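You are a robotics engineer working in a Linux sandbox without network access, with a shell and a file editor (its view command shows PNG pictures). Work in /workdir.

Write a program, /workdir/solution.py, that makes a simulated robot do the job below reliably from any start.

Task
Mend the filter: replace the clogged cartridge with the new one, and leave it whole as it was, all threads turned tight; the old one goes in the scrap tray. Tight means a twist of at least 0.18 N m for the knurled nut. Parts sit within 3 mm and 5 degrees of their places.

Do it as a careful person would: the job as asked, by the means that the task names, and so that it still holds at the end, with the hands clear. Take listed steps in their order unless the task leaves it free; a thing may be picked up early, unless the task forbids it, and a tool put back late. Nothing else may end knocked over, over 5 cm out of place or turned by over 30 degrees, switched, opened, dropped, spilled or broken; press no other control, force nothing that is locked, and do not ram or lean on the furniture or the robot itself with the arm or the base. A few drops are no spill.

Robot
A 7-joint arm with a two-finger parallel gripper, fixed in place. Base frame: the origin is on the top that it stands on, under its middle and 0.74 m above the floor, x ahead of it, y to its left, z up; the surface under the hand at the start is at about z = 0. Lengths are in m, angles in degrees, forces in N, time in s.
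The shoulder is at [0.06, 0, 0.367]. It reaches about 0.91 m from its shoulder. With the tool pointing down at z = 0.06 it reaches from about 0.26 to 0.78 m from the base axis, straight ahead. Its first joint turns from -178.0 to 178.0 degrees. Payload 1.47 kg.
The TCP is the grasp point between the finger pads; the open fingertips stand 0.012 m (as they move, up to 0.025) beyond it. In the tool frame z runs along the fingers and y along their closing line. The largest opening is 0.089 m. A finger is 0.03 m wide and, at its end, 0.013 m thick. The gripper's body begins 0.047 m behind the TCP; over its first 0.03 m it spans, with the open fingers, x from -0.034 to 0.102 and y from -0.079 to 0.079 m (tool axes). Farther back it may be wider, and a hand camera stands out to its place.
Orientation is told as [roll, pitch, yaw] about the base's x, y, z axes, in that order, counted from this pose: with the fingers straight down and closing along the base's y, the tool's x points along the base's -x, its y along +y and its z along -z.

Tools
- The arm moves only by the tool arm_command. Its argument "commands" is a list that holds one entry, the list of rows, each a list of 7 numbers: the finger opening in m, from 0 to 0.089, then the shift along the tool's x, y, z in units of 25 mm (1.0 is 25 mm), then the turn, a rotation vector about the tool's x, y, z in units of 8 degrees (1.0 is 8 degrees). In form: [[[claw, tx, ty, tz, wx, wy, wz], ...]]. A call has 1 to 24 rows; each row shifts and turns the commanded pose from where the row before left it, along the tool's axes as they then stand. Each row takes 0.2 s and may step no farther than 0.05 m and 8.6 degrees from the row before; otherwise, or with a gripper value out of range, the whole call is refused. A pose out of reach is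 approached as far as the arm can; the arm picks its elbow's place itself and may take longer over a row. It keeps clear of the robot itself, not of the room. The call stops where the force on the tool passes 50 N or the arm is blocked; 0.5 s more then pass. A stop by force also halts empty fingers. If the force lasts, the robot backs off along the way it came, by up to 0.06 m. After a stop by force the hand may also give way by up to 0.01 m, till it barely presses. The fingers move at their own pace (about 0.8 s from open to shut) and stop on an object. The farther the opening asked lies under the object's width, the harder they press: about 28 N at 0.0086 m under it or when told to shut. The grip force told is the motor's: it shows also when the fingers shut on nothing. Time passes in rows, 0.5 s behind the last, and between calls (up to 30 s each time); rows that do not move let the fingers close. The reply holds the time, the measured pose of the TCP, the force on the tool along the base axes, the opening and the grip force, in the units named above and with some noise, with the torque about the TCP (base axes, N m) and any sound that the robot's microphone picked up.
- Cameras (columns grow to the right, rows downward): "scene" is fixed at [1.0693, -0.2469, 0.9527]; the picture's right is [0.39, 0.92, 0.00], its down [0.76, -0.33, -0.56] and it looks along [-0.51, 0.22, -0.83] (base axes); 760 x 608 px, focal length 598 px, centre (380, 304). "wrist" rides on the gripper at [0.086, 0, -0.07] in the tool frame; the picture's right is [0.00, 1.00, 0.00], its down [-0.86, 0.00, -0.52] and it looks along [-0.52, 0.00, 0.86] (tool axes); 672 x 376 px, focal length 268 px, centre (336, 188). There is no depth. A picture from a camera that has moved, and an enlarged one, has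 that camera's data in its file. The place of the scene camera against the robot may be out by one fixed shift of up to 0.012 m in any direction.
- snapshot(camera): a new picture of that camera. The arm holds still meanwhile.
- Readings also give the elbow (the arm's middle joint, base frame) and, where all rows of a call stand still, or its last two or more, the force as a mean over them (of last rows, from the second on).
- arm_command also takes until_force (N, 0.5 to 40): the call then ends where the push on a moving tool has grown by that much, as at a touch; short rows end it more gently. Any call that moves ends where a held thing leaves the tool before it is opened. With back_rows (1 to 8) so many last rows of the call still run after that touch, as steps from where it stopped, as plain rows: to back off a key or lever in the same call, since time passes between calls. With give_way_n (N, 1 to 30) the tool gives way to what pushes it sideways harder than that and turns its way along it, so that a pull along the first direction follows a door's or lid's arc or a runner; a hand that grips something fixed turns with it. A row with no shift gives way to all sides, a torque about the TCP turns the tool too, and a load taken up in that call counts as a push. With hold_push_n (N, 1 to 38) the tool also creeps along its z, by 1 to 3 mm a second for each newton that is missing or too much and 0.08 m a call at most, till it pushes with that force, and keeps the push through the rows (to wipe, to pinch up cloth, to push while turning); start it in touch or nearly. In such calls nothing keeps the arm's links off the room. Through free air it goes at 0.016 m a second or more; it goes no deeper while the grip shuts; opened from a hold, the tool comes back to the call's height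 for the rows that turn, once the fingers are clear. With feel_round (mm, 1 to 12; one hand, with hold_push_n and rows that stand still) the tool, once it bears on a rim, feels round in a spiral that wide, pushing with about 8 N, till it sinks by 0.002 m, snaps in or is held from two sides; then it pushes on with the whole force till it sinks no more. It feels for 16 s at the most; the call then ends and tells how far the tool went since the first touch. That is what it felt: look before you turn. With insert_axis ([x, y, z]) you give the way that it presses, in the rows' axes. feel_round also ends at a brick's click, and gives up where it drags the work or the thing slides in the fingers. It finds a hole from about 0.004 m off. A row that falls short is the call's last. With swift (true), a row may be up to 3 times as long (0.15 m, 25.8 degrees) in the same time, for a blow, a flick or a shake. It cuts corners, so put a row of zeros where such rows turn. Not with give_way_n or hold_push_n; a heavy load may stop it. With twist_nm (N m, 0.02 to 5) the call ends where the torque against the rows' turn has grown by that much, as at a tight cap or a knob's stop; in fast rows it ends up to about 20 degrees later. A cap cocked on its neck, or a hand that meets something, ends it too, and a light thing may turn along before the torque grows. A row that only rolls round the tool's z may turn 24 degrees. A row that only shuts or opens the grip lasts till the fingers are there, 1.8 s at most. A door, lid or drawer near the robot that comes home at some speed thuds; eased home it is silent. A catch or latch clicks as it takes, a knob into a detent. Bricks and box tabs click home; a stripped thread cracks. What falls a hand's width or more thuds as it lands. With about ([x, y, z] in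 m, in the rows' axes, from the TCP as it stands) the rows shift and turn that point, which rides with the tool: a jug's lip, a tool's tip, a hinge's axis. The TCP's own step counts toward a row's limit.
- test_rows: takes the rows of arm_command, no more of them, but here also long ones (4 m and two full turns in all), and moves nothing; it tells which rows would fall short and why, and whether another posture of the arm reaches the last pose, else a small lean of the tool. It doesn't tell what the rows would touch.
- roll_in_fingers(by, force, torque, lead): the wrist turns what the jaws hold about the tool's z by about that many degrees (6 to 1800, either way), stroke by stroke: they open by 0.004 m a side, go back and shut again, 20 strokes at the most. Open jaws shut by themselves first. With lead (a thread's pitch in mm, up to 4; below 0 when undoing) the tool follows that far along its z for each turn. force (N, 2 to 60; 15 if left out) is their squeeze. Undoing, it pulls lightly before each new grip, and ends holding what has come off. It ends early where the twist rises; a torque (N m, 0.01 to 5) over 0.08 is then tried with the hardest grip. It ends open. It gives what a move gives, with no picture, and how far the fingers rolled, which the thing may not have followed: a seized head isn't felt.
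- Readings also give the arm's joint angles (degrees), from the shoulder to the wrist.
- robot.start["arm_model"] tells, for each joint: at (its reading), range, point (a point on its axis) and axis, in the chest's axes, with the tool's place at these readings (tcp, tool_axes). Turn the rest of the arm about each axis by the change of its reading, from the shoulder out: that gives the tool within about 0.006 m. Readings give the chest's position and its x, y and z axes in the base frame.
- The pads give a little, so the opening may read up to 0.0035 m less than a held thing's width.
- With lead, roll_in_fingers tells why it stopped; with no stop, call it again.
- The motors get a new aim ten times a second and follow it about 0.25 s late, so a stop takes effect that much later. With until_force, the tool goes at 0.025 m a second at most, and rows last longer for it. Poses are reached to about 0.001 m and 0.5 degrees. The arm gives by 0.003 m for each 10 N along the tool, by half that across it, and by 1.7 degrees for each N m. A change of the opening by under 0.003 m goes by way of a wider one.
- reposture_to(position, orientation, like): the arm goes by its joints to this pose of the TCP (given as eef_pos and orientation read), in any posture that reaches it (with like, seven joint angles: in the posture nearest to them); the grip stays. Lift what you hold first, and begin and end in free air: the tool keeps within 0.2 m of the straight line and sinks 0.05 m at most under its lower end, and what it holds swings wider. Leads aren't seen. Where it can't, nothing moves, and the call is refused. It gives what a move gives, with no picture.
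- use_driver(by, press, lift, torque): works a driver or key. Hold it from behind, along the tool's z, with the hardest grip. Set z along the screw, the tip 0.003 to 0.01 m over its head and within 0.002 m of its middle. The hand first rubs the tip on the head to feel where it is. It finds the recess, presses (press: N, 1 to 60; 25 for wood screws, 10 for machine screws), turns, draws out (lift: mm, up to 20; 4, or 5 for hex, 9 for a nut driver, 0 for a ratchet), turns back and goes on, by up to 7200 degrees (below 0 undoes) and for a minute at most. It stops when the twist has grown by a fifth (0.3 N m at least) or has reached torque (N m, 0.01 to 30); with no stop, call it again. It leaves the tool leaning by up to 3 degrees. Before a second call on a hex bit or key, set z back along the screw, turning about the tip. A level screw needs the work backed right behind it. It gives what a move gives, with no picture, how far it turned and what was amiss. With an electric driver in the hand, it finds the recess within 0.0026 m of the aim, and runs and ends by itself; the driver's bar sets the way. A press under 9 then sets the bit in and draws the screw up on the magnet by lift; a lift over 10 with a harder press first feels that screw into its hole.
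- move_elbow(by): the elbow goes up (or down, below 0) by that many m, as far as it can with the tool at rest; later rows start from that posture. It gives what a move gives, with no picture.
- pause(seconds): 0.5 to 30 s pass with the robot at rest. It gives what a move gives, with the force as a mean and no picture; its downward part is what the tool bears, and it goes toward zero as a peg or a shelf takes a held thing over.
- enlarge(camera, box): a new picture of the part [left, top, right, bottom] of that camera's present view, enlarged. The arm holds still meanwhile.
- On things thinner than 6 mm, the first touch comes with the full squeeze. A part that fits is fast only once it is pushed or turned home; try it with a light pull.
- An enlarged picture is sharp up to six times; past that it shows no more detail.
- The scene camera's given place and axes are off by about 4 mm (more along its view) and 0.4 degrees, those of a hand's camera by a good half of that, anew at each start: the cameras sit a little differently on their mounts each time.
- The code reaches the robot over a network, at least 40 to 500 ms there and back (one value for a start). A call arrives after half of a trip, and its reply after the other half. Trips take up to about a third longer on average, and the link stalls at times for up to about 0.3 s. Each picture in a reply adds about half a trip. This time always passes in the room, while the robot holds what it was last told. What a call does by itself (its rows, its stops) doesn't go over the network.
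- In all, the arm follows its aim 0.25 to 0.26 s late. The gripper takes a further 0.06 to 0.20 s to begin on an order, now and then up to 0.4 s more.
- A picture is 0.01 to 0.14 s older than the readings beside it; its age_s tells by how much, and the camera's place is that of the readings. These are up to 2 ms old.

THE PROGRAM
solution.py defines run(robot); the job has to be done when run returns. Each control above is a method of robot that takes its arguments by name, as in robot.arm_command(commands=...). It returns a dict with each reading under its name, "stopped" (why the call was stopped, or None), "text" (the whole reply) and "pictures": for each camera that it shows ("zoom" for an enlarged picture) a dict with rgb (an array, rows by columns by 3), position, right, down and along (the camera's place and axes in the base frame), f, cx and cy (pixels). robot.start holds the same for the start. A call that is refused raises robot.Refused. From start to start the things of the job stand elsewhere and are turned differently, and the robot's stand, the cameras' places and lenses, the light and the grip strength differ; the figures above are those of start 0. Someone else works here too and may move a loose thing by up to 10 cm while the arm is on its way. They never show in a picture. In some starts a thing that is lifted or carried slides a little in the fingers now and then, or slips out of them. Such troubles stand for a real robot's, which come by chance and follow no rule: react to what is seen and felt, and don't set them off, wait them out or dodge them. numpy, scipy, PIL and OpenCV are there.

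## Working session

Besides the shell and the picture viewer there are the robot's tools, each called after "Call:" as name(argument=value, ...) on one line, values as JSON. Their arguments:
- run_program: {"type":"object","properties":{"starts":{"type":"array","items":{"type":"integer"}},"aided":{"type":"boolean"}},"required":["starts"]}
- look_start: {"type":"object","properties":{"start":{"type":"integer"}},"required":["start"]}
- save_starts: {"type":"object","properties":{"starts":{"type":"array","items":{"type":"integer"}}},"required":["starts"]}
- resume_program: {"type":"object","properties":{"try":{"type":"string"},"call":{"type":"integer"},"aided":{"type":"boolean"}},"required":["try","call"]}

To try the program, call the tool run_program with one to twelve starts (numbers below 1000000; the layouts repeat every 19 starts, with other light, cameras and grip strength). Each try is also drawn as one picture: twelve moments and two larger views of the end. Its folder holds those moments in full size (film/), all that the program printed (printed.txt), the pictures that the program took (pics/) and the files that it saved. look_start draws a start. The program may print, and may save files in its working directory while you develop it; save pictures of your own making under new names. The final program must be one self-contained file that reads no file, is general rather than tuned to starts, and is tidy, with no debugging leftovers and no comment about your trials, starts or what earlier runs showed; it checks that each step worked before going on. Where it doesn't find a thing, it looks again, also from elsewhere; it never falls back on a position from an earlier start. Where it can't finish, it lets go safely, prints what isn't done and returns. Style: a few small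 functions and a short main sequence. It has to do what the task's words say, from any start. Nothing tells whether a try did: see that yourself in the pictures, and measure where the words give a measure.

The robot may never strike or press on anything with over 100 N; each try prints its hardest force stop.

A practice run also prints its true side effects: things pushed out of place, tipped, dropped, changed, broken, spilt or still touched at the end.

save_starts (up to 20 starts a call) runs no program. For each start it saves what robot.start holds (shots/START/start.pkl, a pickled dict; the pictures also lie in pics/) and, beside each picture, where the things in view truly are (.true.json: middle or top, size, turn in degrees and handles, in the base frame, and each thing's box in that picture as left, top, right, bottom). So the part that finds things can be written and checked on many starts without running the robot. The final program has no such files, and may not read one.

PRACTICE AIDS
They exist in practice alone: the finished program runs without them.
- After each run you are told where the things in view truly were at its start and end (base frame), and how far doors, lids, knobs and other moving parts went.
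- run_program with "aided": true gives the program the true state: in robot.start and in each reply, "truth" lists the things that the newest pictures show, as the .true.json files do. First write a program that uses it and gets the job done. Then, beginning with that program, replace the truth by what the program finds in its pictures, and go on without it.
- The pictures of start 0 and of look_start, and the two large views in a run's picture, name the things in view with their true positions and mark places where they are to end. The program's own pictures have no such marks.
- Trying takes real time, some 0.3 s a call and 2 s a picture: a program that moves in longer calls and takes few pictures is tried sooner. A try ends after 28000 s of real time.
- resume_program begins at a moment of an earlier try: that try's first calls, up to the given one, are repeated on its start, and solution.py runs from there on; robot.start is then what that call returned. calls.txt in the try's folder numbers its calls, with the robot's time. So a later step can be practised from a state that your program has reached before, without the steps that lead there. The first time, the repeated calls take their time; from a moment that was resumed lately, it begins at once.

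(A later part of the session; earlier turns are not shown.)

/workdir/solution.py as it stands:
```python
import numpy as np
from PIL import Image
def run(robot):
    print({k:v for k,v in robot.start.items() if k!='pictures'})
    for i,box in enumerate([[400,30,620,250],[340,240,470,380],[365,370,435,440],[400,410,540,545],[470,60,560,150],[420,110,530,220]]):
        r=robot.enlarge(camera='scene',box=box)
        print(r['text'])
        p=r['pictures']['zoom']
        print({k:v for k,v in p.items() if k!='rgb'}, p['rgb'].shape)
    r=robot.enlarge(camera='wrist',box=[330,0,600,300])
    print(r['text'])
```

View /tmp/mont0.png

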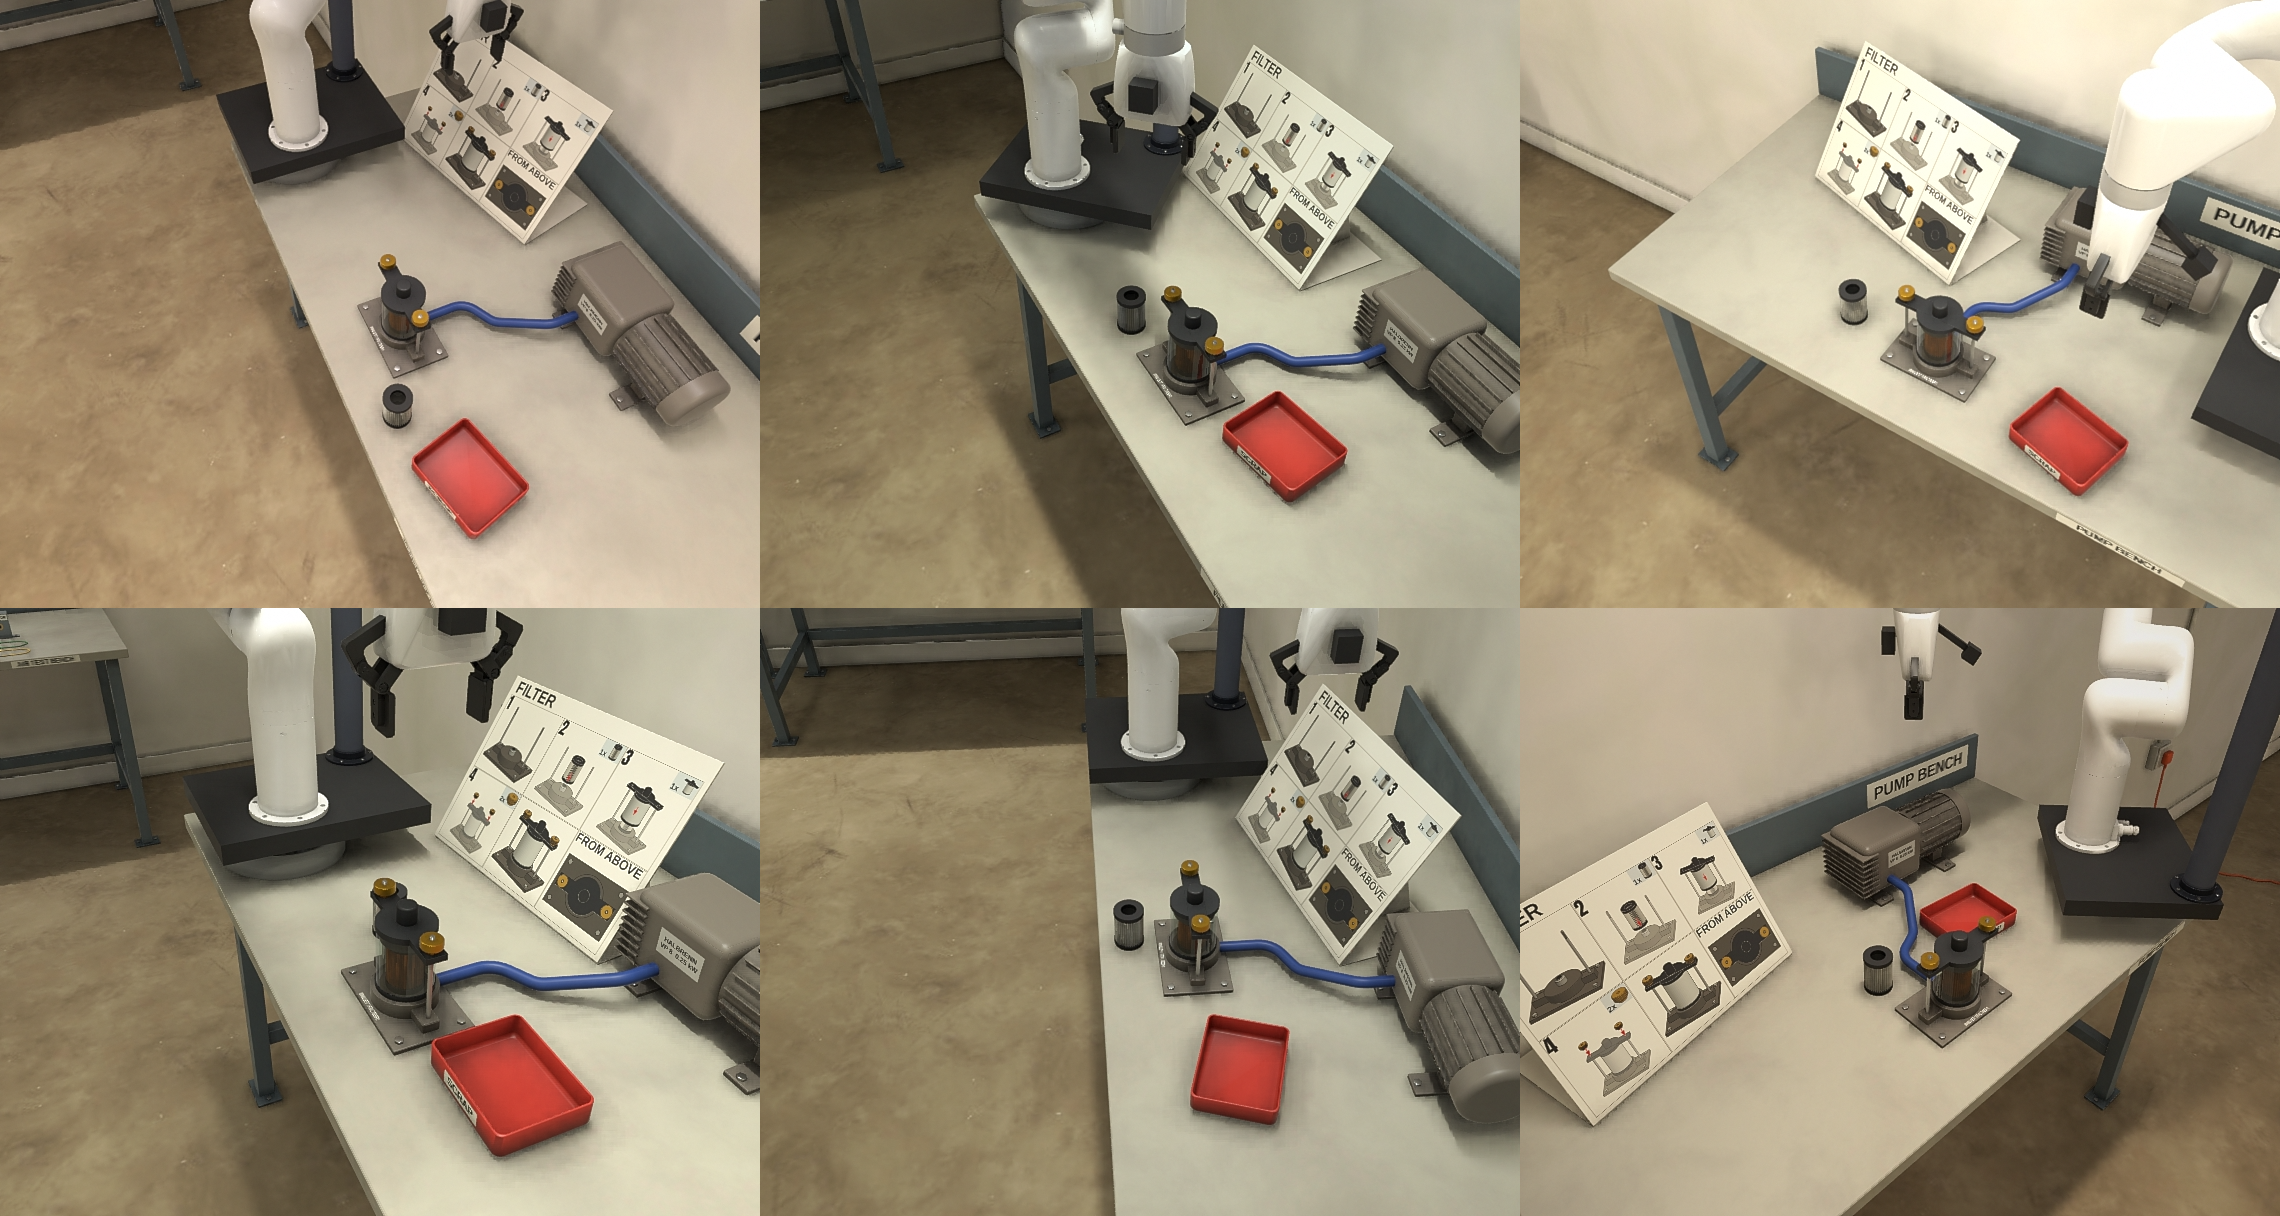

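View /tmp/mont6.png

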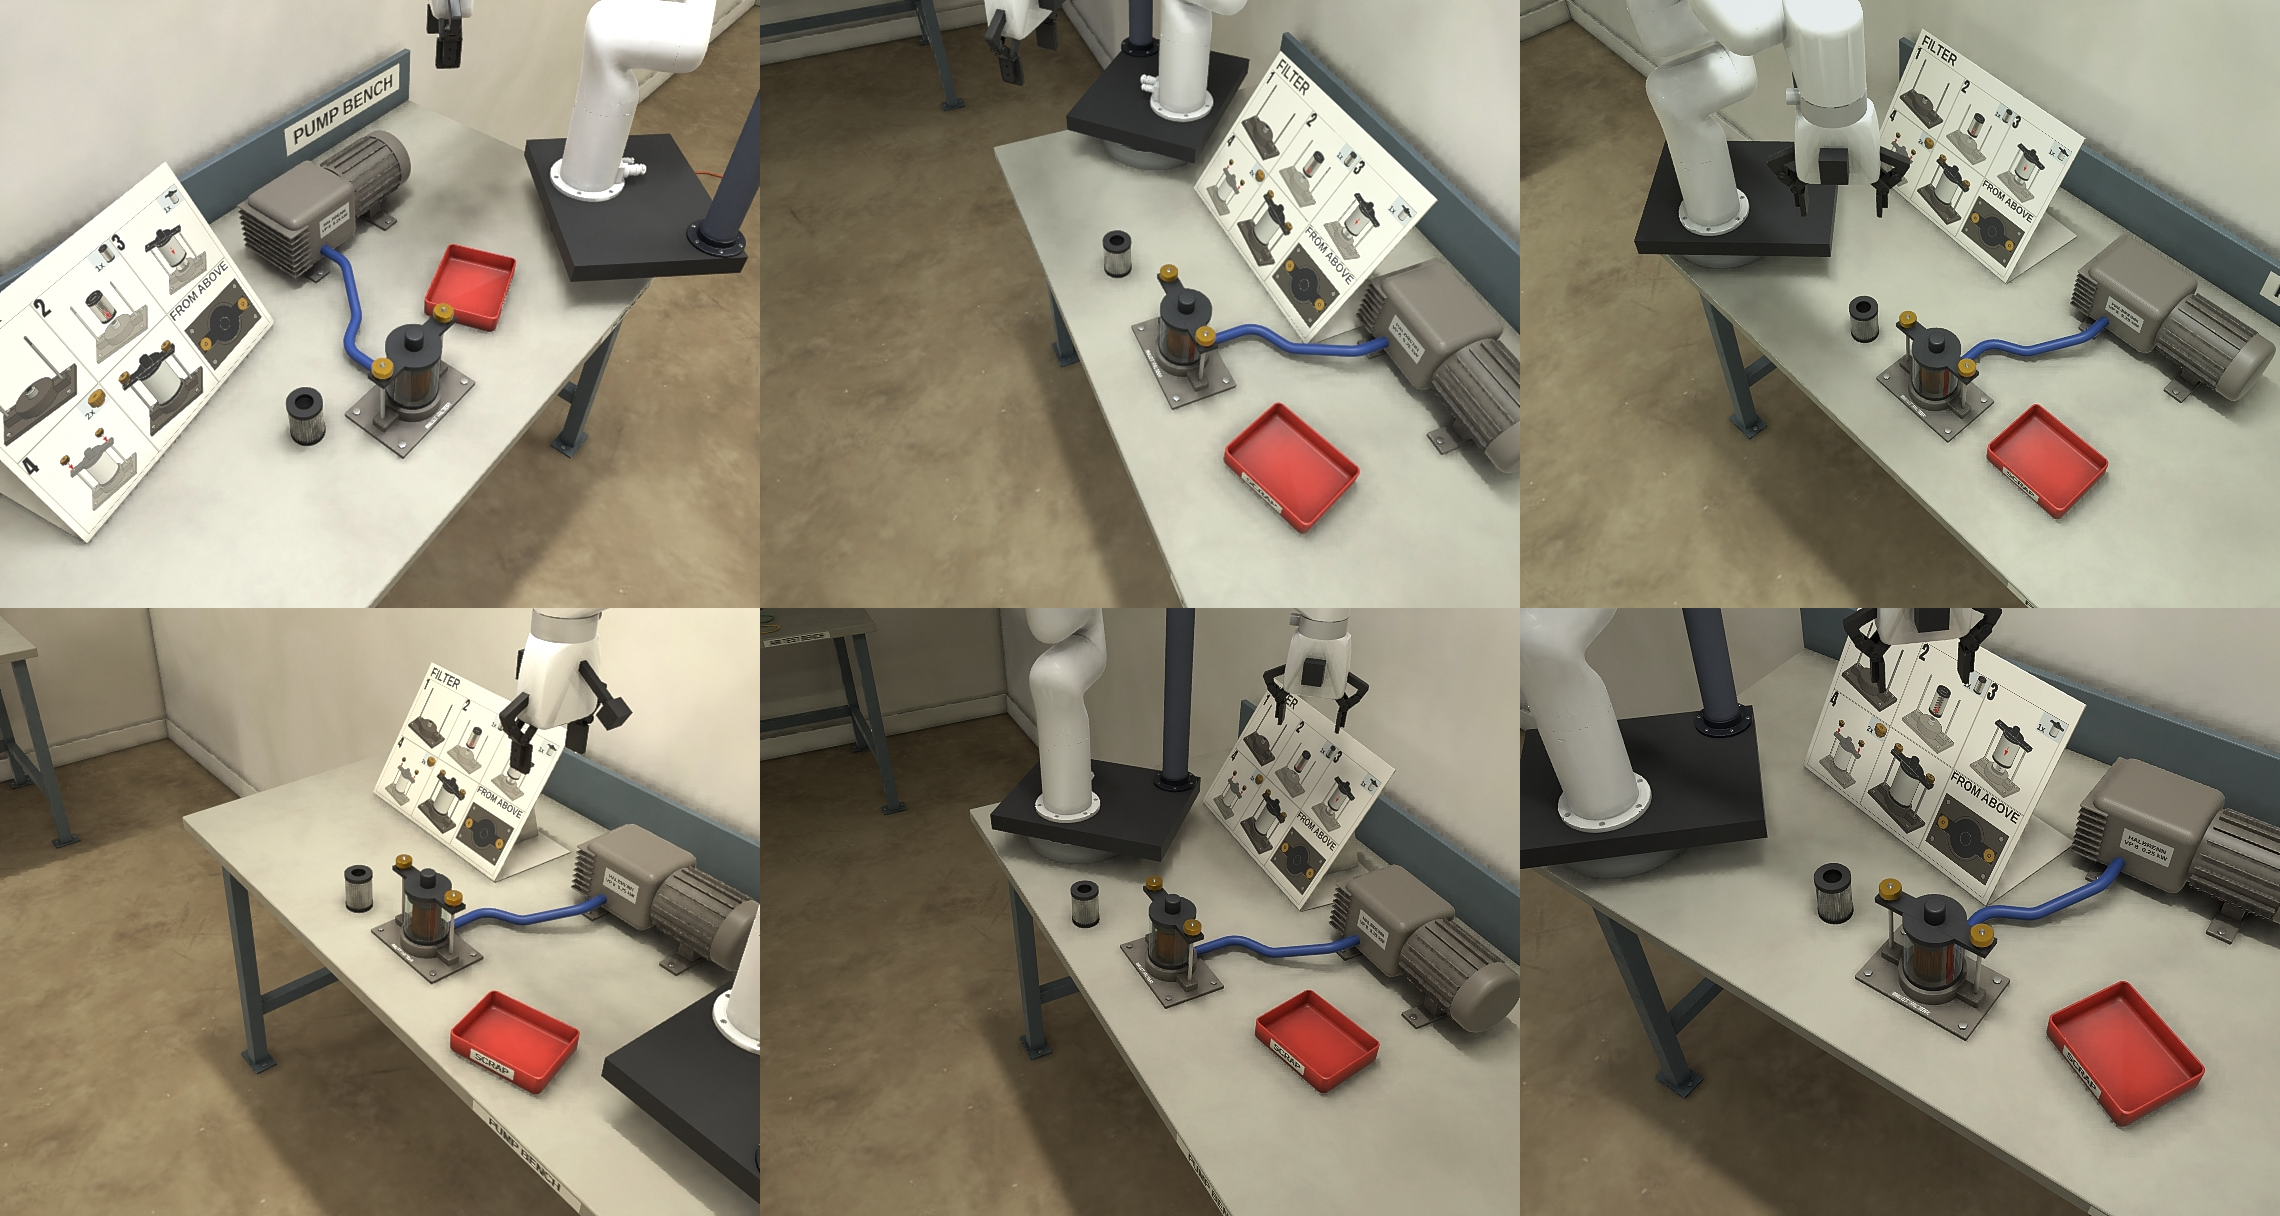

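View /tmp/mont12.png

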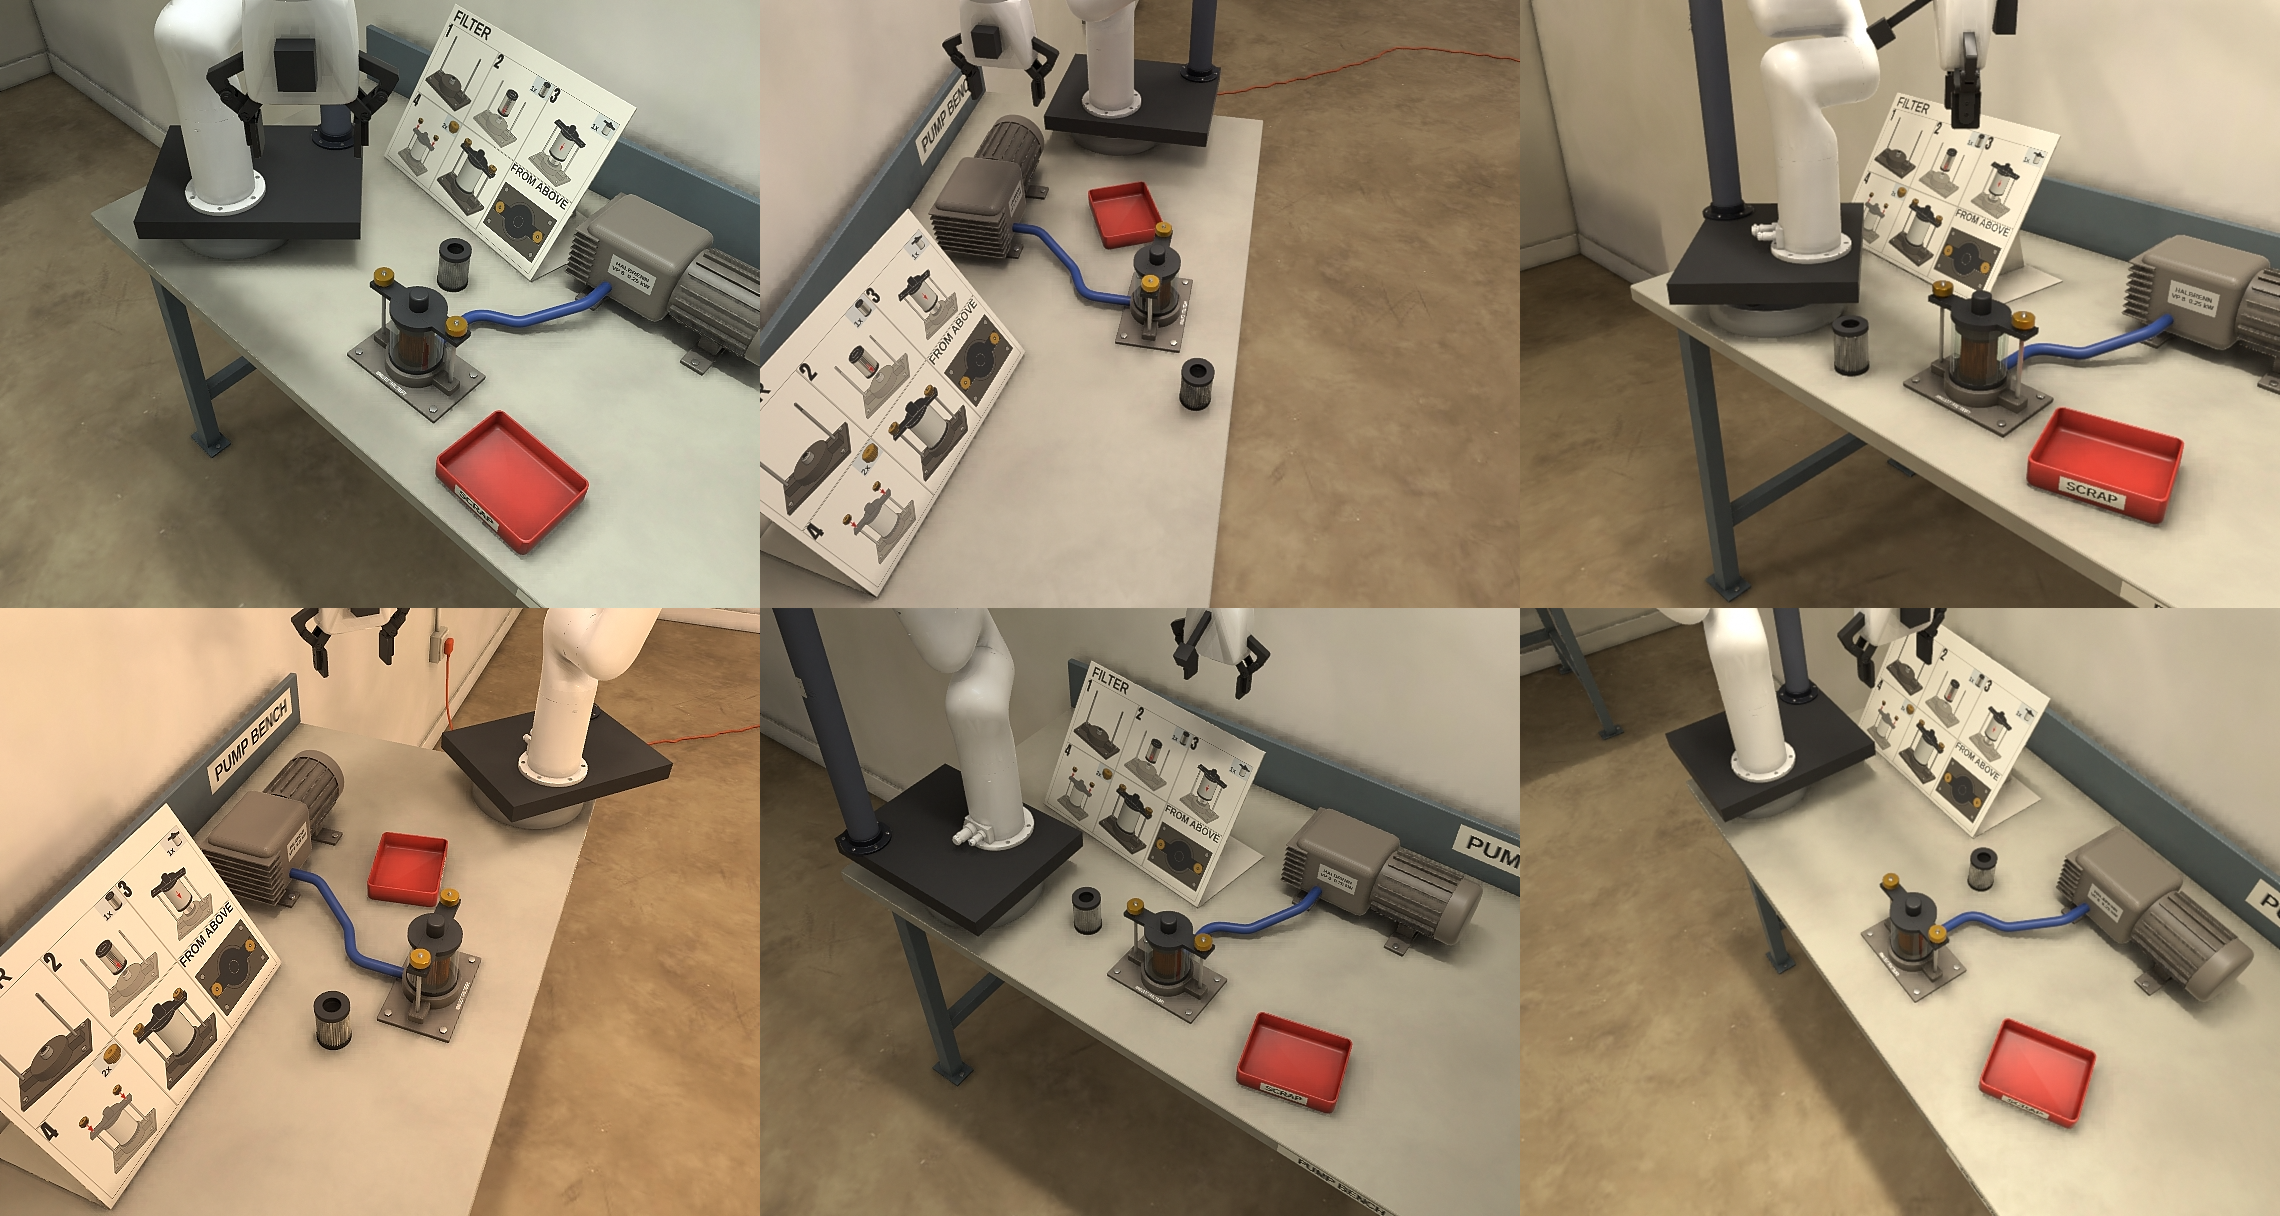

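```bash
mkdir -p /workdir/dev; cd /workdir; cat > dev/lib0.py <<'E'
import numpy as np, pickle
from scipy.spatial.transform import Rotation as Rot
DOWN=np.diag([-1.,1.,-1.])
def rot_of(o): return Rot.from_euler('xyz',o,degrees=True).as_matrix()@DOWN
def ori_of(R): return Rot.from_matrix(R@DOWN).as_euler('xyz',degrees=True)
def down(yaw): return rot_of([0,0,yaw])
class Arm:
    def __init__(s,robot):
        s.r=robot; s.take(robot.start); s.claw=min(0.089,s.last['finger_gap'])
    def take(s,r):
        s.last=r; s.p=np.array(r['eef_pos']); s.R=rot_of(r['orientation']); return r
    def rows(s,p,R,claw,step=0.04,turn=8.0,p0=None,R0=None):
        p0=s.p if p0 is None else p0; R0=s.R if R0 is None else R0
        rv=Rot.from_matrix(R0.T@R).as_rotvec()
        n=max(1,int(np.ceil(max(np.linalg.norm(p-p0)/step,np.degrees(np.linalg.norm(rv))/turn))))
        out=[]
        for i in range(n):
            Ri=R0@Rot.from_rotvec(rv*i/n).as_matrix()
            out.append([claw,*(Ri.T@(p-p0)/n/0.025),*(np.degrees(rv)/n/8)])
        return [[float(v) for v in r] for r in out]
    def go(s,p,R=None,claw=None,step=0.04,still=0,**kw):
        p=np.array(p,float); R=s.R if R is None else R
        if claw is not None: s.claw=claw
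        rows=s.rows(p,R,s.claw,step)+[[s.claw,0,0,0,0,0,0]]*still
        for i in range(0,len(rows),24):
            r=s.take(s.r.arm_command(commands=[rows[i:i+24]],**kw))
            if r['stopped']: break
        return r
    def grip(s,w,n=1):
        s.claw=w
        return s.take(s.r.arm_command(commands=[[[w,0,0,0,0,0,0]]*n]))
    def show(s,tag=''):
        r=s.last
        print(tag,'t',r['time'],r['eef_pos'],r['orientation'],'F',r['ft_force'],'T',r['torque'],'gap',r['finger_gap'],r['gripper_force'],'q',r['joint angles'],'STOP' if r['stopped'] else '',r['stopped'] or '')
def truth(r,name): return [t for t in r['truth'] if t['name']==name]
E
cat dev/lib0.py > solution.py; cat >> solution.py <<'E'
def run(robot):
    a=Arm(robot)
    a.go(a.p+[0,0,0.05]); a.show('up'); print(a.last['text'], list(a.last['pictures']) if 'pictures' in a.last else None, a.last.keys())
    r=a.take(robot.reposture_to(position=[0.55,0.02,0.33],orientation=[0,0,180],like=[0,0,0,110,0,70,0])); a.show('rep'); print(r['text'])
    a.go([0.55,0.02,0.25],down(180)); a.show('over')
    r=robot.snapshot(camera='wrist'); print(r['text'], r.keys())
    a.go([0.55,0.02,0.19],down(90)); a.show('over')
    robot.snapshot(camera='wrist')
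    robot.enlarge(camera='wrist',box=[136,150,536,376])
    a.go([0.40,-0.02,0.19],down(90)); a.show()
    for w in [0.089,0.07,0.055,0.04,0.028,0.02,0.0]:
        a.go([0.36,0.0,0.035],down(90),claw=w,still=4); a.show('pre')
        a.go([0.36,0.0,0.0],down(90),step=0.002,until_force=3); a.show('touch %g'%w)
        r=a.take(robot.pause(seconds=1)); a.show('   pause')
    print(r['text'])
    a.go([0.36,0.0,0.2],down(90))
    r=robot.test_rows(commands=[[[0.05,0,0,0,0,0,0],[0.05,0,-30,0,0,0,0]]]); print(r)
E
```

```text
(no output)
```

Call:
run_program(starts=[0], aided=true)

```text
start 0: the program ran to its end; ended at 63 s after 31 calls; force stops 0; side effects: none; picture: runs/003_start0/film.png
truly, at the start (base frame, m): new cartridge middle [0.699, -0.058, 0.035], turned -28.0 degrees; filter hood middle [0.55, 0.02, 0.09], turned 0.0 degrees; knurled nut middle [0.486, 0.02, 0.133], turned 0.0 degrees; knurled nut middle [0.614, 0.02, 0.133], turned 0.0 degrees; clogged cartridge middle [0.55, 0.02, 0.065], turned 0.0 degrees; scrap tray top [0.847, -0.001, 0.004], turned 14.0 degrees; leaflet middle [0.237, 0.383, 0.133], turned 13.0 degrees
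truly, at the end (base frame, m): new cartridge middle [0.699, -0.058, 0.035], turned -28.0 degrees; filter hood middle [0.55, 0.02, 0.09], turned 0.0 degrees; knurled nut middle [0.486, 0.02, 0.133], turned 0.0 degrees; knurled nut middle [0.614, 0.02, 0.133], turned 0.0 degrees; clogged cartridge middle [0.55, 0.02, 0.065], turned 0.0 degrees; scrap tray top [0.847, -0.001, 0.004], turned 14.0 degrees; leaflet middle [0.237, 0.383, 0.133], turned 13.0 degrees
e commanded pose now lies on the row's line, as far along as the tool got
   pause t 54.4 [0.3605, 0.0004, 0.0254] [0.0, -0.2, 89.9] F [-0.7, -0.1, -0.4] T [0.02, 0.0, -0.02] gap 0.0202 0.0 q [1.9, 22.7, 1.9, 159.4, 15.8, -2.1, 77.9]  
pre t 56.3 [0.3596, -0.0002, 0.034] [0.0, -0.2, 89.9] F [-0.4, -0.7, 0.3] T [0.02, 0.04, 0.0] gap 0.0 22.2 q [3.0, 20.2, 0.8, 160.2, 15.8, -0.4, 77.9]  
touch 0 t 58.7 [0.3593, 0.0, 0.0245] [-0.4, 0.0, 90.5] F [-0.7, 0.1, 0.7] T [0.04, 0.0, 0.05] gap 0.0 21.9 q [1.9, 22.9, 2.0, 159.7, 15.9, -3.1, 77.4] STOP stopped in row 7: the force on the tool changed by as much as was asked; the commanded pose now lies on the row's line, as far along as the tool got
   pause t 60.6 [0.3594, 0.0, 0.0245] [-0.4, 0.0, 90.5] F [-0.3, 0.8, 0.9] T [0.03, 0.02, 0.0] gap 0.0 22.3 q [1.9, 22.9, 2.1, 159.7, 15.9, -3.1, 77.4]  
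time: 60.6
eef_pos: [0.3594, 0.0, 0.0245]
orientation: [-0.4, 0.0, 90.5]
ft_force: [-0.3, 0.8, 0.9]
mean force: [-0.46, 0.19, 0.7]
torque: [0.03, 0.02, 0.0]
finger_gap: 0.0
gripper_force: 22.3
joint angles: [1.9, 22.9, 2.1, 159.7, 15.9, -3.1, 77.4]
elbow: [0.2217, 0.0075, 0.6155]
chest position: [0.0001, 0.0001, 0.3669]
chest axes: [[1.0, 0.0, 0.0], [0.0, 1.0, 0.0], [0.0, 0.0, 1.0]]
{'stopped': None, 'text': 'would fall short: row 2 (row 2: the arm is stretched; short by 0.332 m and 0.0 degrees; no clear posture reaches the last pose from here)', 'would fall short': 'row 2 (row 2: the arm is stretched; short by 0.332 m and 0.0 degrees; no clear posture reaches the last pose from here)', 'truth': [{'name': 'new cartridge', 'centre': [0.699, -0.058, 0.035], 'size': [0.05, 0.05, 0.07], 'yaw': -28.0, 'tilt': 0, 'foot_top_z': [0.0, 0.07]}, {'name': 'filter hood', 'centre': [0.55, 0.02, 0.09], 'size': [0.156, 0.077, 0.119], 'yaw': 0.0, 'tilt': 0, 'foot_top_z': [0.03, 0.149]}, {'name': 'knurled nut', 'centre': [0.486, 0.02, 0.133], 'size': [0.028, 0.028, 0.016], 'yaw': 0.0, 'tilt': 0, 'foot_top_z': [0.125, 0.141]}, {'name': 'knurled nut', 'centre': [0.614, 0.02, 0.133], 'size': [0.028, 0.028, 0.016], 'yaw': 0.0, 'tilt': 0, 'foot_top_z': [0.125, 0.141]}, {'name': 'clogged cartridge', 'centre': [0.55, 0.02, 0.065], 'size': [0.05, 0.05, 0.07], 'yaw': 0.0, 'tilt': 0, 'foot_top_z': [0.03, 0.1]}, {'name': 'scrap tray', 'top': [0.847, -0.001, 0.004], 'size': [0.144, 0.114], 'yaw': 14.0}, {'name': 'leaflet', 'centre': [0.237, 0.383, 0.133], 'size': [0.42, 0.193, 0.265], 'yaw': 13.0, 'tilt': 0, 'foot_top_z': [0.0, 0.265]}], 'pictures': {}}
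```

```bash
cd /workdir; cut -c1-260 runs/003_start0/printed.txt | head -62; ls runs/003_start0/pics | head -30
```

```text
up t 1.2 [0.2713, 0.2757, 0.38] [0.0, 0.0, 0.0] F [1.4, -0.7, 0.3] T [0.02, 0.01, -0.03] gap 0.0887 0.1 q [44.5, -25.7, 6.7, 132.7, 3.0, 72.8, -130.3]  
time: 1.2
eef_pos: [0.2713, 0.2757, 0.38]
orientation: [0.0, 0.0, 0.0]
ft_force: [1.4, -0.7, 0.3]
torque: [0.02, 0.01, -0.03]
finger_gap: 0.0887
gripper_force: 0.1
joint angles: [44.5, -25.7, 6.7, 132.7, 3.0, 72.8, -130.3]
elbow: [-0.0026, -0.0519, 0.6512]
joints allow a turn about the tool's z of: [250.0, -50.0]
chest position: [0.0001, 0.0001, 0.3669]
chest axes: [[1.0, 0.0, 0.0], [0.0, 1.0, 0.0], [0.0, 0.0, 1.0]] [] dict_keys(['stopped', 'text', 'time', 'eef_pos', 'orientation', 'ft_force', 'torque', 'finger_gap', 'gripper_force', 'joint angles', 'elbow', "joints allow a turn about the tool's z of", 'chest
rep t 4.9 [0.5503, 0.0196, 0.3302] [-0.2, 0.0, -179.9] F [-0.3, 0.8, 0.5] T [0.02, 0.01, 0.0] gap 0.0887 0.0 q [8.2, 3.9, -6.2, 111.8, 0.7, 64.3, 1.6]  
time: 4.9
eef_pos: [0.5503, 0.0196, 0.3302]
orientation: [-0.2, 0.0, -179.9]
ft_force: [-0.3, 0.8, 0.5]
torque: [0.02, 0.01, 0.0]
finger_gap: 0.0887
gripper_force: 0.0
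joint angles: [8.2, 3.9, -6.2, 111.8, 0.7, 64.3, 1.6]
elbow: [0.1341, 0.006, 0.6568]
chest position: [0.0001, 0.0001, 0.3669]
chest axes: [[1.0, -0.0001, 0.0], [0.0001, 1.0, 0.0], [0.0, 0.0, 1.0]]
over t 6.4 [0.5497, 0.0224, 0.251] [0.1, 0.1, 179.8] F [-0.3, 0.0, -0.3] T [-0.01, 0.0, -0.01] gap 0.0887 0.1 q [2.8, 8.8, -0.1, 119.4, -0.1, 51.7, 2.9]  
taken dict_keys(['stopped', 'text', 'taken', 'truth', 'pictures'])
over t 10.4 [0.5494, 0.0179, 0.1877] [0.2, -0.1, 90.2] F [0.1, 0.4, 0.3] T [0.03, -0.01, 0.0] gap 0.0887 0.0 q [10.7, 15.3, -8.9, 122.6, 3.6, 42.6, 89.3]  
 t 13.7 [0.3958, -0.0181, 0.1892] [-0.2, 0.1, 89.8] F [0.2, -0.5, 0.1] T [-0.02, 0.02, 0.0] gap 0.0887 0.0 q [8.1, -11.7, -11.6, 154.9, -4.1, 36.5, 90.2]  
pre t 16.2 [0.3625, -0.0032, 0.0388] [0.0, 0.1, 90.3] F [-0.6, 0.8, -0.8] T [0.01, 0.04, 0.04] gap 0.0887 0.1 q [3.9, 19.1, -1.0, 160.1, 13.3, 0.9, 79.3]  
touch 0.089 t 20.2 [0.3626, 0.0001, 0.0124] [0.0, 0.1, 90.3] F [-0.5, 0.1, 0.8] T [0.0, -0.03, -0.02] gap 0.0887 0.0 q [1.3, 26.3, 2.1, 158.0, 13.9, -4.4, 79.1] STOP stopped in row 15: the force on the tool changed by as much as was asked; the commanded pose n
   pause t 22.1 [0.3636, -0.0002, 0.0124] [0.0, 0.1, 89.8] F [0.6, 0.4, 0.0] T [0.0, 0.02, 0.03] gap 0.0887 0.0 q [1.3, 26.3, 2.1, 157.8, 14.1, -4.3, 79.3]  
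pre t 24.1 [0.3606, 0.0003, 0.0345] [0.0, 0.1, 90.3] F [0.5, -0.2, -0.1] T [0.02, 0.03, -0.04] gap 0.0698 0.0 q [3.8, 20.2, -0.1, 160.1, 14.2, -0.2, 79.2]  
touch 0.07 t 27.1 [0.3598, 0.0001, 0.0189] [0.0, 0.1, 90.4] F [-0.4, -0.2, 0.3] T [0.0, 0.03, 0.03] gap 0.0698 0.1 q [1.6, 24.4, 1.9, 159.1, 14.4, -3.6, 78.7] STOP stopped in row 10: the force on the tool changed by as much as was asked; the commanded pose now
   pause t 29.1 [0.3596, 0.0002, 0.0189] [0.0, 0.1, 90.3] F [0.5, 0.1, -0.1] T [-0.02, -0.03, 0.0] gap 0.0698 0.1 q [1.7, 24.4, 1.9, 159.1, 14.4, -3.6, 78.7]  
pre t 31.0 [0.3588, -0.0005, 0.0335] [0.0, 0.1, 89.8] F [0.0, 0.2, 0.1] T [0.05, 0.01, 0.0] gap 0.0549 0.0 q [3.5, 20.3, 0.2, 160.3, 14.8, -0.6, 79.0]  
touch 0.055 t 33.6 [0.3606, 0.0014, 0.0222] [0.0, -0.2, 89.9] F [1.7, -0.2, 0.4] T [-0.04, 0.03, 0.04] gap 0.0549 0.0 q [1.5, 23.5, 2.3, 159.2, 15.0, -2.8, 78.7] STOP stopped in row 8: the force on the tool changed by as much as was asked; the commanded pose n
   pause t 35.6 [0.3606, 0.0015, 0.0222] [0.0, -0.2, 90.0] F [0.3, -0.5, 1.6] T [-0.02, 0.02, 0.0] gap 0.0549 0.2 q [1.5, 23.5, 2.3, 159.2, 15.0, -2.9, 78.7]  
pre t 37.5 [0.3594, -0.0005, 0.0359] [0.0, -0.2, 90.0] F [0.5, 0.0, -0.9] T [0.02, -0.01, -0.02] gap 0.0401 0.0 q [2.9, 19.7, 0.6, 160.4, 14.9, -0.1, 78.5]  
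touch 0.04 t 39.9 [0.3607, -0.0013, 0.0242] [0.0, -0.2, 89.9] F [-0.2, 0.1, 0.1] T [-0.04, 0.02, -0.01] gap 0.0401 0.0 q [1.3, 23.0, 2.0, 159.3, 15.1, -2.4, 78.1] STOP stopped in row 7: the force on the tool changed by as much as was asked; the commanded pose 
   pause t 41.9 [0.3595, -0.0009, 0.0242] [0.0, -0.2, 89.9] F [0.1, -0.1, -0.2] T [0.03, 0.0, -0.01] gap 0.0401 0.3 q [1.3, 22.9, 2.1, 159.5, 15.2, -2.5, 78.1]  
pre t 43.8 [0.3606, -0.0002, 0.0353] [0.2, 0.3, 89.9] F [0.1, -0.2, 0.9] T [-0.03, -0.01, -0.01] gap 0.028 0.0 q [5.2, 19.9, -1.1, 160.0, 15.3, 0.3, 78.8]  
touch 0.028 t 46.2 [0.3599, 0.0006, 0.0252] [0.1, 0.3, 90.0] F [0.6, 1.2, 0.1] T [0.02, -0.06, 0.0] gap 0.028 0.0 q [3.5, 22.7, 0.7, 159.4, 15.7, -2.0, 78.5] STOP stopped in row 7: the force on the tool changed by as much as was asked; the commanded pose now l
   pause t 48.1 [0.3593, -0.0003, 0.0253] [0.2, 0.3, 89.9] F [-0.1, -0.2, -1.1] T [0.02, 0.0, -0.01] gap 0.028 0.0 q [3.4, 22.6, 0.7, 159.5, 15.7, -2.0, 78.4]  
pre t 50.0 [0.3603, 0.0001, 0.0349] [0.0, -0.2, 89.9] F [0.9, 0.3, 0.7] T [-0.02, 0.01, 0.01] gap 0.0202 0.0 q [3.1, 20.1, 0.7, 160.1, 15.6, -0.2, 78.2]  
touch 0.02 t 52.4 [0.3607, 0.0004, 0.0254] [0.0, -0.2, 90.0] F [0.7, 0.0, 0.5] T [-0.03, -0.03, 0.0] gap 0.0202 0.2 q [1.9, 22.7, 1.9, 159.3, 15.8, -2.1, 77.9] STOP stopped in row 7: the force on the tool changed by as much as was asked; the commanded pose now
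   pause t 54.4 [0.3605, 0.0004, 0.0254] [0.0, -0.2, 89.9] F [-0.7, -0.1, -0.4] T [0.02, 0.0, -0.02] gap 0.0202 0.0 q [1.9, 22.7, 1.9, 159.4, 15.8, -2.1, 77.9]  
pre t 56.3 [0.3596, -0.0002, 0.034] [0.0, -0.2, 89.9] F [-0.4, -0.7, 0.3] T [0.02, 0.04, 0.0] gap 0.0 22.2 q [3.0, 20.2, 0.8, 160.2, 15.8, -0.4, 77.9]  
touch 0 t 58.7 [0.3593, 0.0, 0.0245] [-0.4, 0.0, 90.5] F [-0.7, 0.1, 0.7] T [0.04, 0.0, 0.05] gap 0.0 21.9 q [1.9, 22.9, 2.0, 159.7, 15.9, -3.1, 77.4] STOP stopped in row 7: the force on the tool changed by as much as was asked; the commanded pose now lies on 
   pause t 60.6 [0.3594, 0.0, 0.0245] [-0.4, 0.0, 90.5] F [-0.3, 0.8, 0.9] T [0.03, 0.02, 0.0] gap 0.0 22.3 q [1.9, 22.9, 2.1, 159.7, 15.9, -3.1, 77.4]  
time: 60.6
eef_pos: [0.3594, 0.0, 0.0245]
orientation: [-0.4, 0.0, 90.5]
ft_force: [-0.3, 0.8, 0.9]
mean force: [-0.46, 0.19, 0.7]
torque: [0.03, 0.02, 0.0]
finger_gap: 0.0
gripper_force: 22.3
joint angles: [1.9, 22.9, 2.1, 159.7, 15.9, -3.1, 77.4]
elbow: [0.2217, 0.0075, 0.6155]
chest position: [0.0001, 0.0001, 0.3669]
chest axes: [[1.0, 0.0, 0.0], [0.0, 1.0, 0.0], [0.0, 0.0, 1.0]]
000_scene.json
000_scene.png
000_wrist.json
000_wrist.png
005_wrist.json
005_wrist.png
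007_wrist.json
007_wrist.png
008_zoom.json
008_zoom.png
```

View /workdir/runs/003_start0/pics/005_wrist.png

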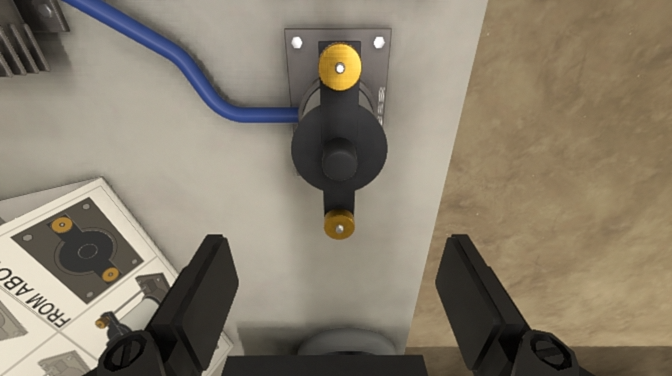

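View /workdir/runs/003_start0/pics/007_wrist.png

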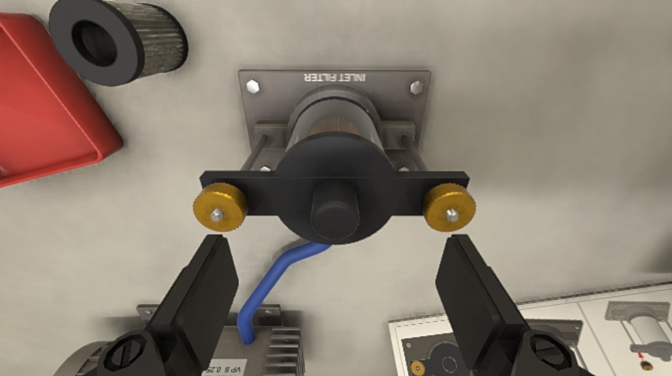

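View /workdir/runs/003_start0/pics/008_zoom.png

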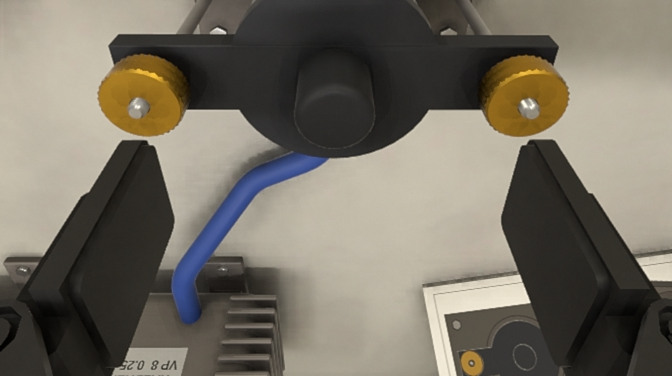

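```bash
cd /workdir; cat > dev/lib0.py <<'E'
import numpy as np, pickle
from scipy.spatial.transform import Rotation as Rot
DOWN=np.diag([-1.,1.,-1.])
def rot_of(o): return Rot.from_euler('xyz',o,degrees=True).as_matrix()@DOWN
def ori_of(R): return Rot.from_matrix(R@DOWN).as_euler('xyz',degrees=True)
def down(yaw): return rot_of([0,0,yaw])
class Arm:
    def __init__(s,robot):
        s.r=robot; s.take(robot.start); s.sync(); s.claw=min(0.089,s.last['finger_gap'])
    def take(s,r):
        s.last=r; s.p=np.array(r['eef_pos']); s.R=rot_of(r['orientation']); return r
    def sync(s): s.cp,s.cR=s.p.copy(),s.R.copy()
    def rows(s,p,R,claw,step=0.04,turn=8.0):
        p0=s.cp; R0=s.cR
        rv=Rot.from_matrix(R0.T@R).as_rotvec()
        n=max(1,int(np.ceil(max(np.linalg.norm(p-p0)/step,np.degrees(np.linalg.norm(rv))/turn))))
        out=[]
        for i in range(n):
            Ri=R0@Rot.from_rotvec(rv*i/n).as_matrix()
            out.append([claw,*(Ri.T@(p-p0)/n/0.025),*(np.degrees(rv)/n/8)])
        return [[float(v) for v in r] for r in out]
    def go(s,p,R=None,claw=None,step=0.04,still=0,**kw):
        p=np.array(p,float); R=s.cR if R is None else R
        if claw is not None: s.claw=claw
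        rows=s.rows(p,R,s.claw,step)+[[s.claw,0,0,0,0,0,0]]*still
        for i in range(0,len(rows),24):
            r=s.take(s.r.arm_command(commands=[rows[i:i+24]],**kw))
            if r['stopped']: break
        s.cp,s.cR=p,R
        if r['stopped']: s.cp=s.p.copy()
        return r
    def repose(s,p,R,like=None):
        kw={} if like is None else dict(like=like)
        r=s.take(s.r.reposture_to(position=[float(v) for v in p],orientation=[float(v) for v in ori_of(R)],**kw))
        s.cp,s.cR=np.array(p,float),R
    def grip(s,w,n=1):
        s.claw=w
        return s.take(s.r.arm_command(commands=[[[w,0,0,0,0,0,0]]*n]))
    def show(s,tag=''):
        r=s.last
        print(tag,'t',r['time'],r['eef_pos'],r['orientation'],'F',r.get('mean force',r['ft_force']),'T',r['torque'],'gap',r['finger_gap'],r['gripper_force'],'STOP' if r['stopped'] else '',(r['stopped'] or '')[:100])
    def extra(s):
        skip=('time','eef_pos','orientation','ft_force','torque:','finger_gap','gripper_force','joint angles','elbow','chest','mean force','joints allow')
        print('    ',[l for l in s.last['text'].split('\n') if not l.startswith(skip)])
def truth(r,name): return [t for t in r['truth'] if t['name']==name]
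def tshow(robot,name):
    r=robot.snapshot(camera='wrist')
    print('    truth',[(t['centre'],t['yaw'],t['tilt']) for t in truth(r,name)])
E
cat dev/lib0.py > solution.py; cat >> solution.py <<'E'
def run(robot):
    a=Arm(robot)
    a.go(a.p+[0,0,0.05])
    a.repose([0.55,0.02,0.33],down(180),like=[0,0,0,110,0,70,0]); a.show('rep')
    a.go([0.55,0.02,0.25]); a.show('over')
    for i in range(5):
        a.take(robot.pause(seconds=0.5)); a.show('  p')
    a.go([0.486,0.02,0.19],claw=0.04); a.show('over')
    for i in range(5):
        a.grip(0.04); a.show('  g')
    a.go([0.486,0.02,0.18],step=0.002); a.show('slow')
    for i in range(3):
        a.take(robot.pause(seconds=2)); a.show('  p')
    a.go([0.486,0.02,0.153],step=0.01); a.show('down')
    a.grip(0.02,3); a.show('grip')
    robot.enlarge(camera='wrist',box=[236,150,436,300])
    a.take(robot.roll_in_fingers(by=-360,force=40,lead=-1.0)); a.show('roll'); a.extra(); tshow(robot,'knurled nut')
    a.take(robot.roll_in_fingers(by=-720,force=15,lead=-1.0)); a.show('roll'); a.extra(); tshow(robot,'knurled nut')
    print(a.last['text'])
E
```

```text
(no output)
```

Call:
run_program(starts=[0], aided=true)

```text
start 0: the program ran to its end; ended at 136 s after 25 calls; force stops 0; side effects: none; picture: runs/004_start0/film.png
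truly, at the start (base frame, m): new cartridge middle [0.699, -0.058, 0.035], turned -28.0 degrees; filter hood middle [0.55, 0.02, 0.09], turned 0.0 degrees; knurled nut middle [0.486, 0.02, 0.133], turned 0.0 degrees; knurled nut middle [0.614, 0.02, 0.133], turned 0.0 degrees; clogged cartridge middle [0.55, 0.02, 0.065], turned 0.0 degrees; scrap tray top [0.847, -0.001, 0.004], turned 14.0 degrees; leaflet middle [0.237, 0.383, 0.133], turned 13.0 degrees
truly, at the end (base frame, m): new cartridge middle [0.699, -0.058, 0.035], turned -28.0 degrees; filter hood middle [0.55, 0.02, 0.09], turned 0.0 degrees; knurled nut middle [0.486, 0.02, 0.136], turned 0.0 degrees; knurled nut middle [0.614, 0.02, 0.133], turned 0.0 degrees; clogged cartridge middle [0.55, 0.02, 0.065], turned 0.0 degrees; scrap tray top [0.847, -0.001, 0.004], turned 14.0 degrees; scrap tray middle [0.847, -0.001, 0.018], turned 14.0 degrees; leaflet middle [0.237, 0.383, 0.133], turned 13.0 degrees
0, -179.9] F [0.02, -0.16, 0.14] T [0.0, 0.0, -0.03] gap 0.0887 0.1  
  p t 13.6 [0.5499, 0.0224, 0.2508] [-0.2, 0.0, -179.9] F [0.02, 0.08, 0.39] T [-0.04, -0.02, 0.03] gap 0.0887 0.1  
over t 15.7 [0.4867, 0.0204, 0.1901] [-0.2, -0.1, -179.9] F [0.3, 1.0, 1.0] T [-0.01, 0.0, 0.0] gap 0.0399 0.0  
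  g t 16.8 [0.4867, 0.0204, 0.1901] [-0.2, -0.1, -179.9] F [-0.25, -0.17, -0.06] T [0.01, -0.01, 0.01] gap 0.0399 0.0  
  g t 18.0 [0.4867, 0.0204, 0.1901] [-0.2, -0.1, -179.9] F [-0.04, 0.03, 0.22] T [0.02, 0.0, 0.05] gap 0.0399 0.0  
  g t 19.1 [0.4867, 0.0204, 0.1901] [-0.2, -0.1, -179.9] F [0.32, -0.02, 0.29] T [0.0, 0.05, 0.0] gap 0.0399 0.0  
  g t 20.3 [0.4867, 0.0204, 0.1901] [-0.2, -0.1, -179.9] F [-0.06, -0.03, -0.17] T [-0.01, 0.02, 0.03] gap 0.0399 0.2  
  g t 21.4 [0.4867, 0.0204, 0.1901] [-0.2, -0.1, -179.9] F [-0.12, -0.05, 0.34] T [0.04, 0.01, -0.04] gap 0.0399 0.0  
slow t 23.6 [0.4862, 0.0197, 0.1799] [-0.2, -0.1, -179.9] F [-0.2, -0.3, 0.5] T [0.03, -0.02, -0.02] gap 0.0399 0.1  
  p t 26.5 [0.4863, 0.0197, 0.1801] [-0.2, -0.1, -179.9] F [-0.08, -0.05, -0.02] T [0.01, -0.03, -0.02] gap 0.0399 0.0  
  p t 29.4 [0.4863, 0.0197, 0.1801] [-0.2, -0.1, -179.9] F [0.07, 0.05, 0.0] T [0.0, 0.0, 0.01] gap 0.0399 0.0  
  p t 32.4 [0.4863, 0.0197, 0.1801] [-0.2, -0.1, -179.9] F [0.24, 0.04, -0.01] T [0.01, 0.0, 0.01] gap 0.0399 0.0  
down t 33.9 [0.4865, 0.0208, 0.1536] [-0.2, -0.2, -179.9] F [-0.5, 1.5, 0.0] T [-0.01, -0.03, 0.01] gap 0.0399 0.1  
grip t 35.8 [0.4866, 0.0199, 0.1539] [-0.1, -0.1, 180.0] F [-0.11, -0.87, -0.03] T [0.05, -0.02, 0.0] gap 0.028 21.5  
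roll t 72.9 [0.4855, 0.0198, 0.1548] [-0.4, -0.2, -180.0] F [0.03, 0.01, -0.2] T [0.02, -0.01, 0.0] gap 0.0419 0.0  
     ['fingers rolled: -360.0', 'strokes: 4']
    truth [([0.486, 0.02, 0.134], 0.0, 0), ([0.614, 0.02, 0.133], 0.0, 0)]
roll t 135.6 [0.4856, 0.0197, 0.1562] [-1.0, 0.2, -179.7] F [-0.15, -0.16, 0.11] T [0.01, -0.02, 0.0] gap 0.0419 0.0  
     ['fingers rolled: -720.0', 'strokes: 6']
    truth [([0.486, 0.02, 0.136], 0.0, 0), ([0.614, 0.02, 0.133], 0.0, 0)]
time: 135.6
eef_pos: [0.4856, 0.0197, 0.1562]
orientation: [-1.0, 0.2, -179.7]
ft_force: [0.4, -1.6, 0.3]
mean force: [-0.15, -0.16, 0.11]
torque: [0.01, -0.02, 0.0]
finger_gap: 0.0419
gripper_force: 0.0
joint angles: [1.0, 9.0, 1.3, 138.1, 1.5, 32.7, 0.7]
elbow: [0.1606, 0.0046, 0.6508]
chest position: [0.0001, 0.0001, 0.3669]
chest axes: [[1.0, 0.0, 0.0], [0.0, 1.0, 0.0], [0.0, 0.0, 1.0]]
fingers rolled: -720.0
strokes: 6
```

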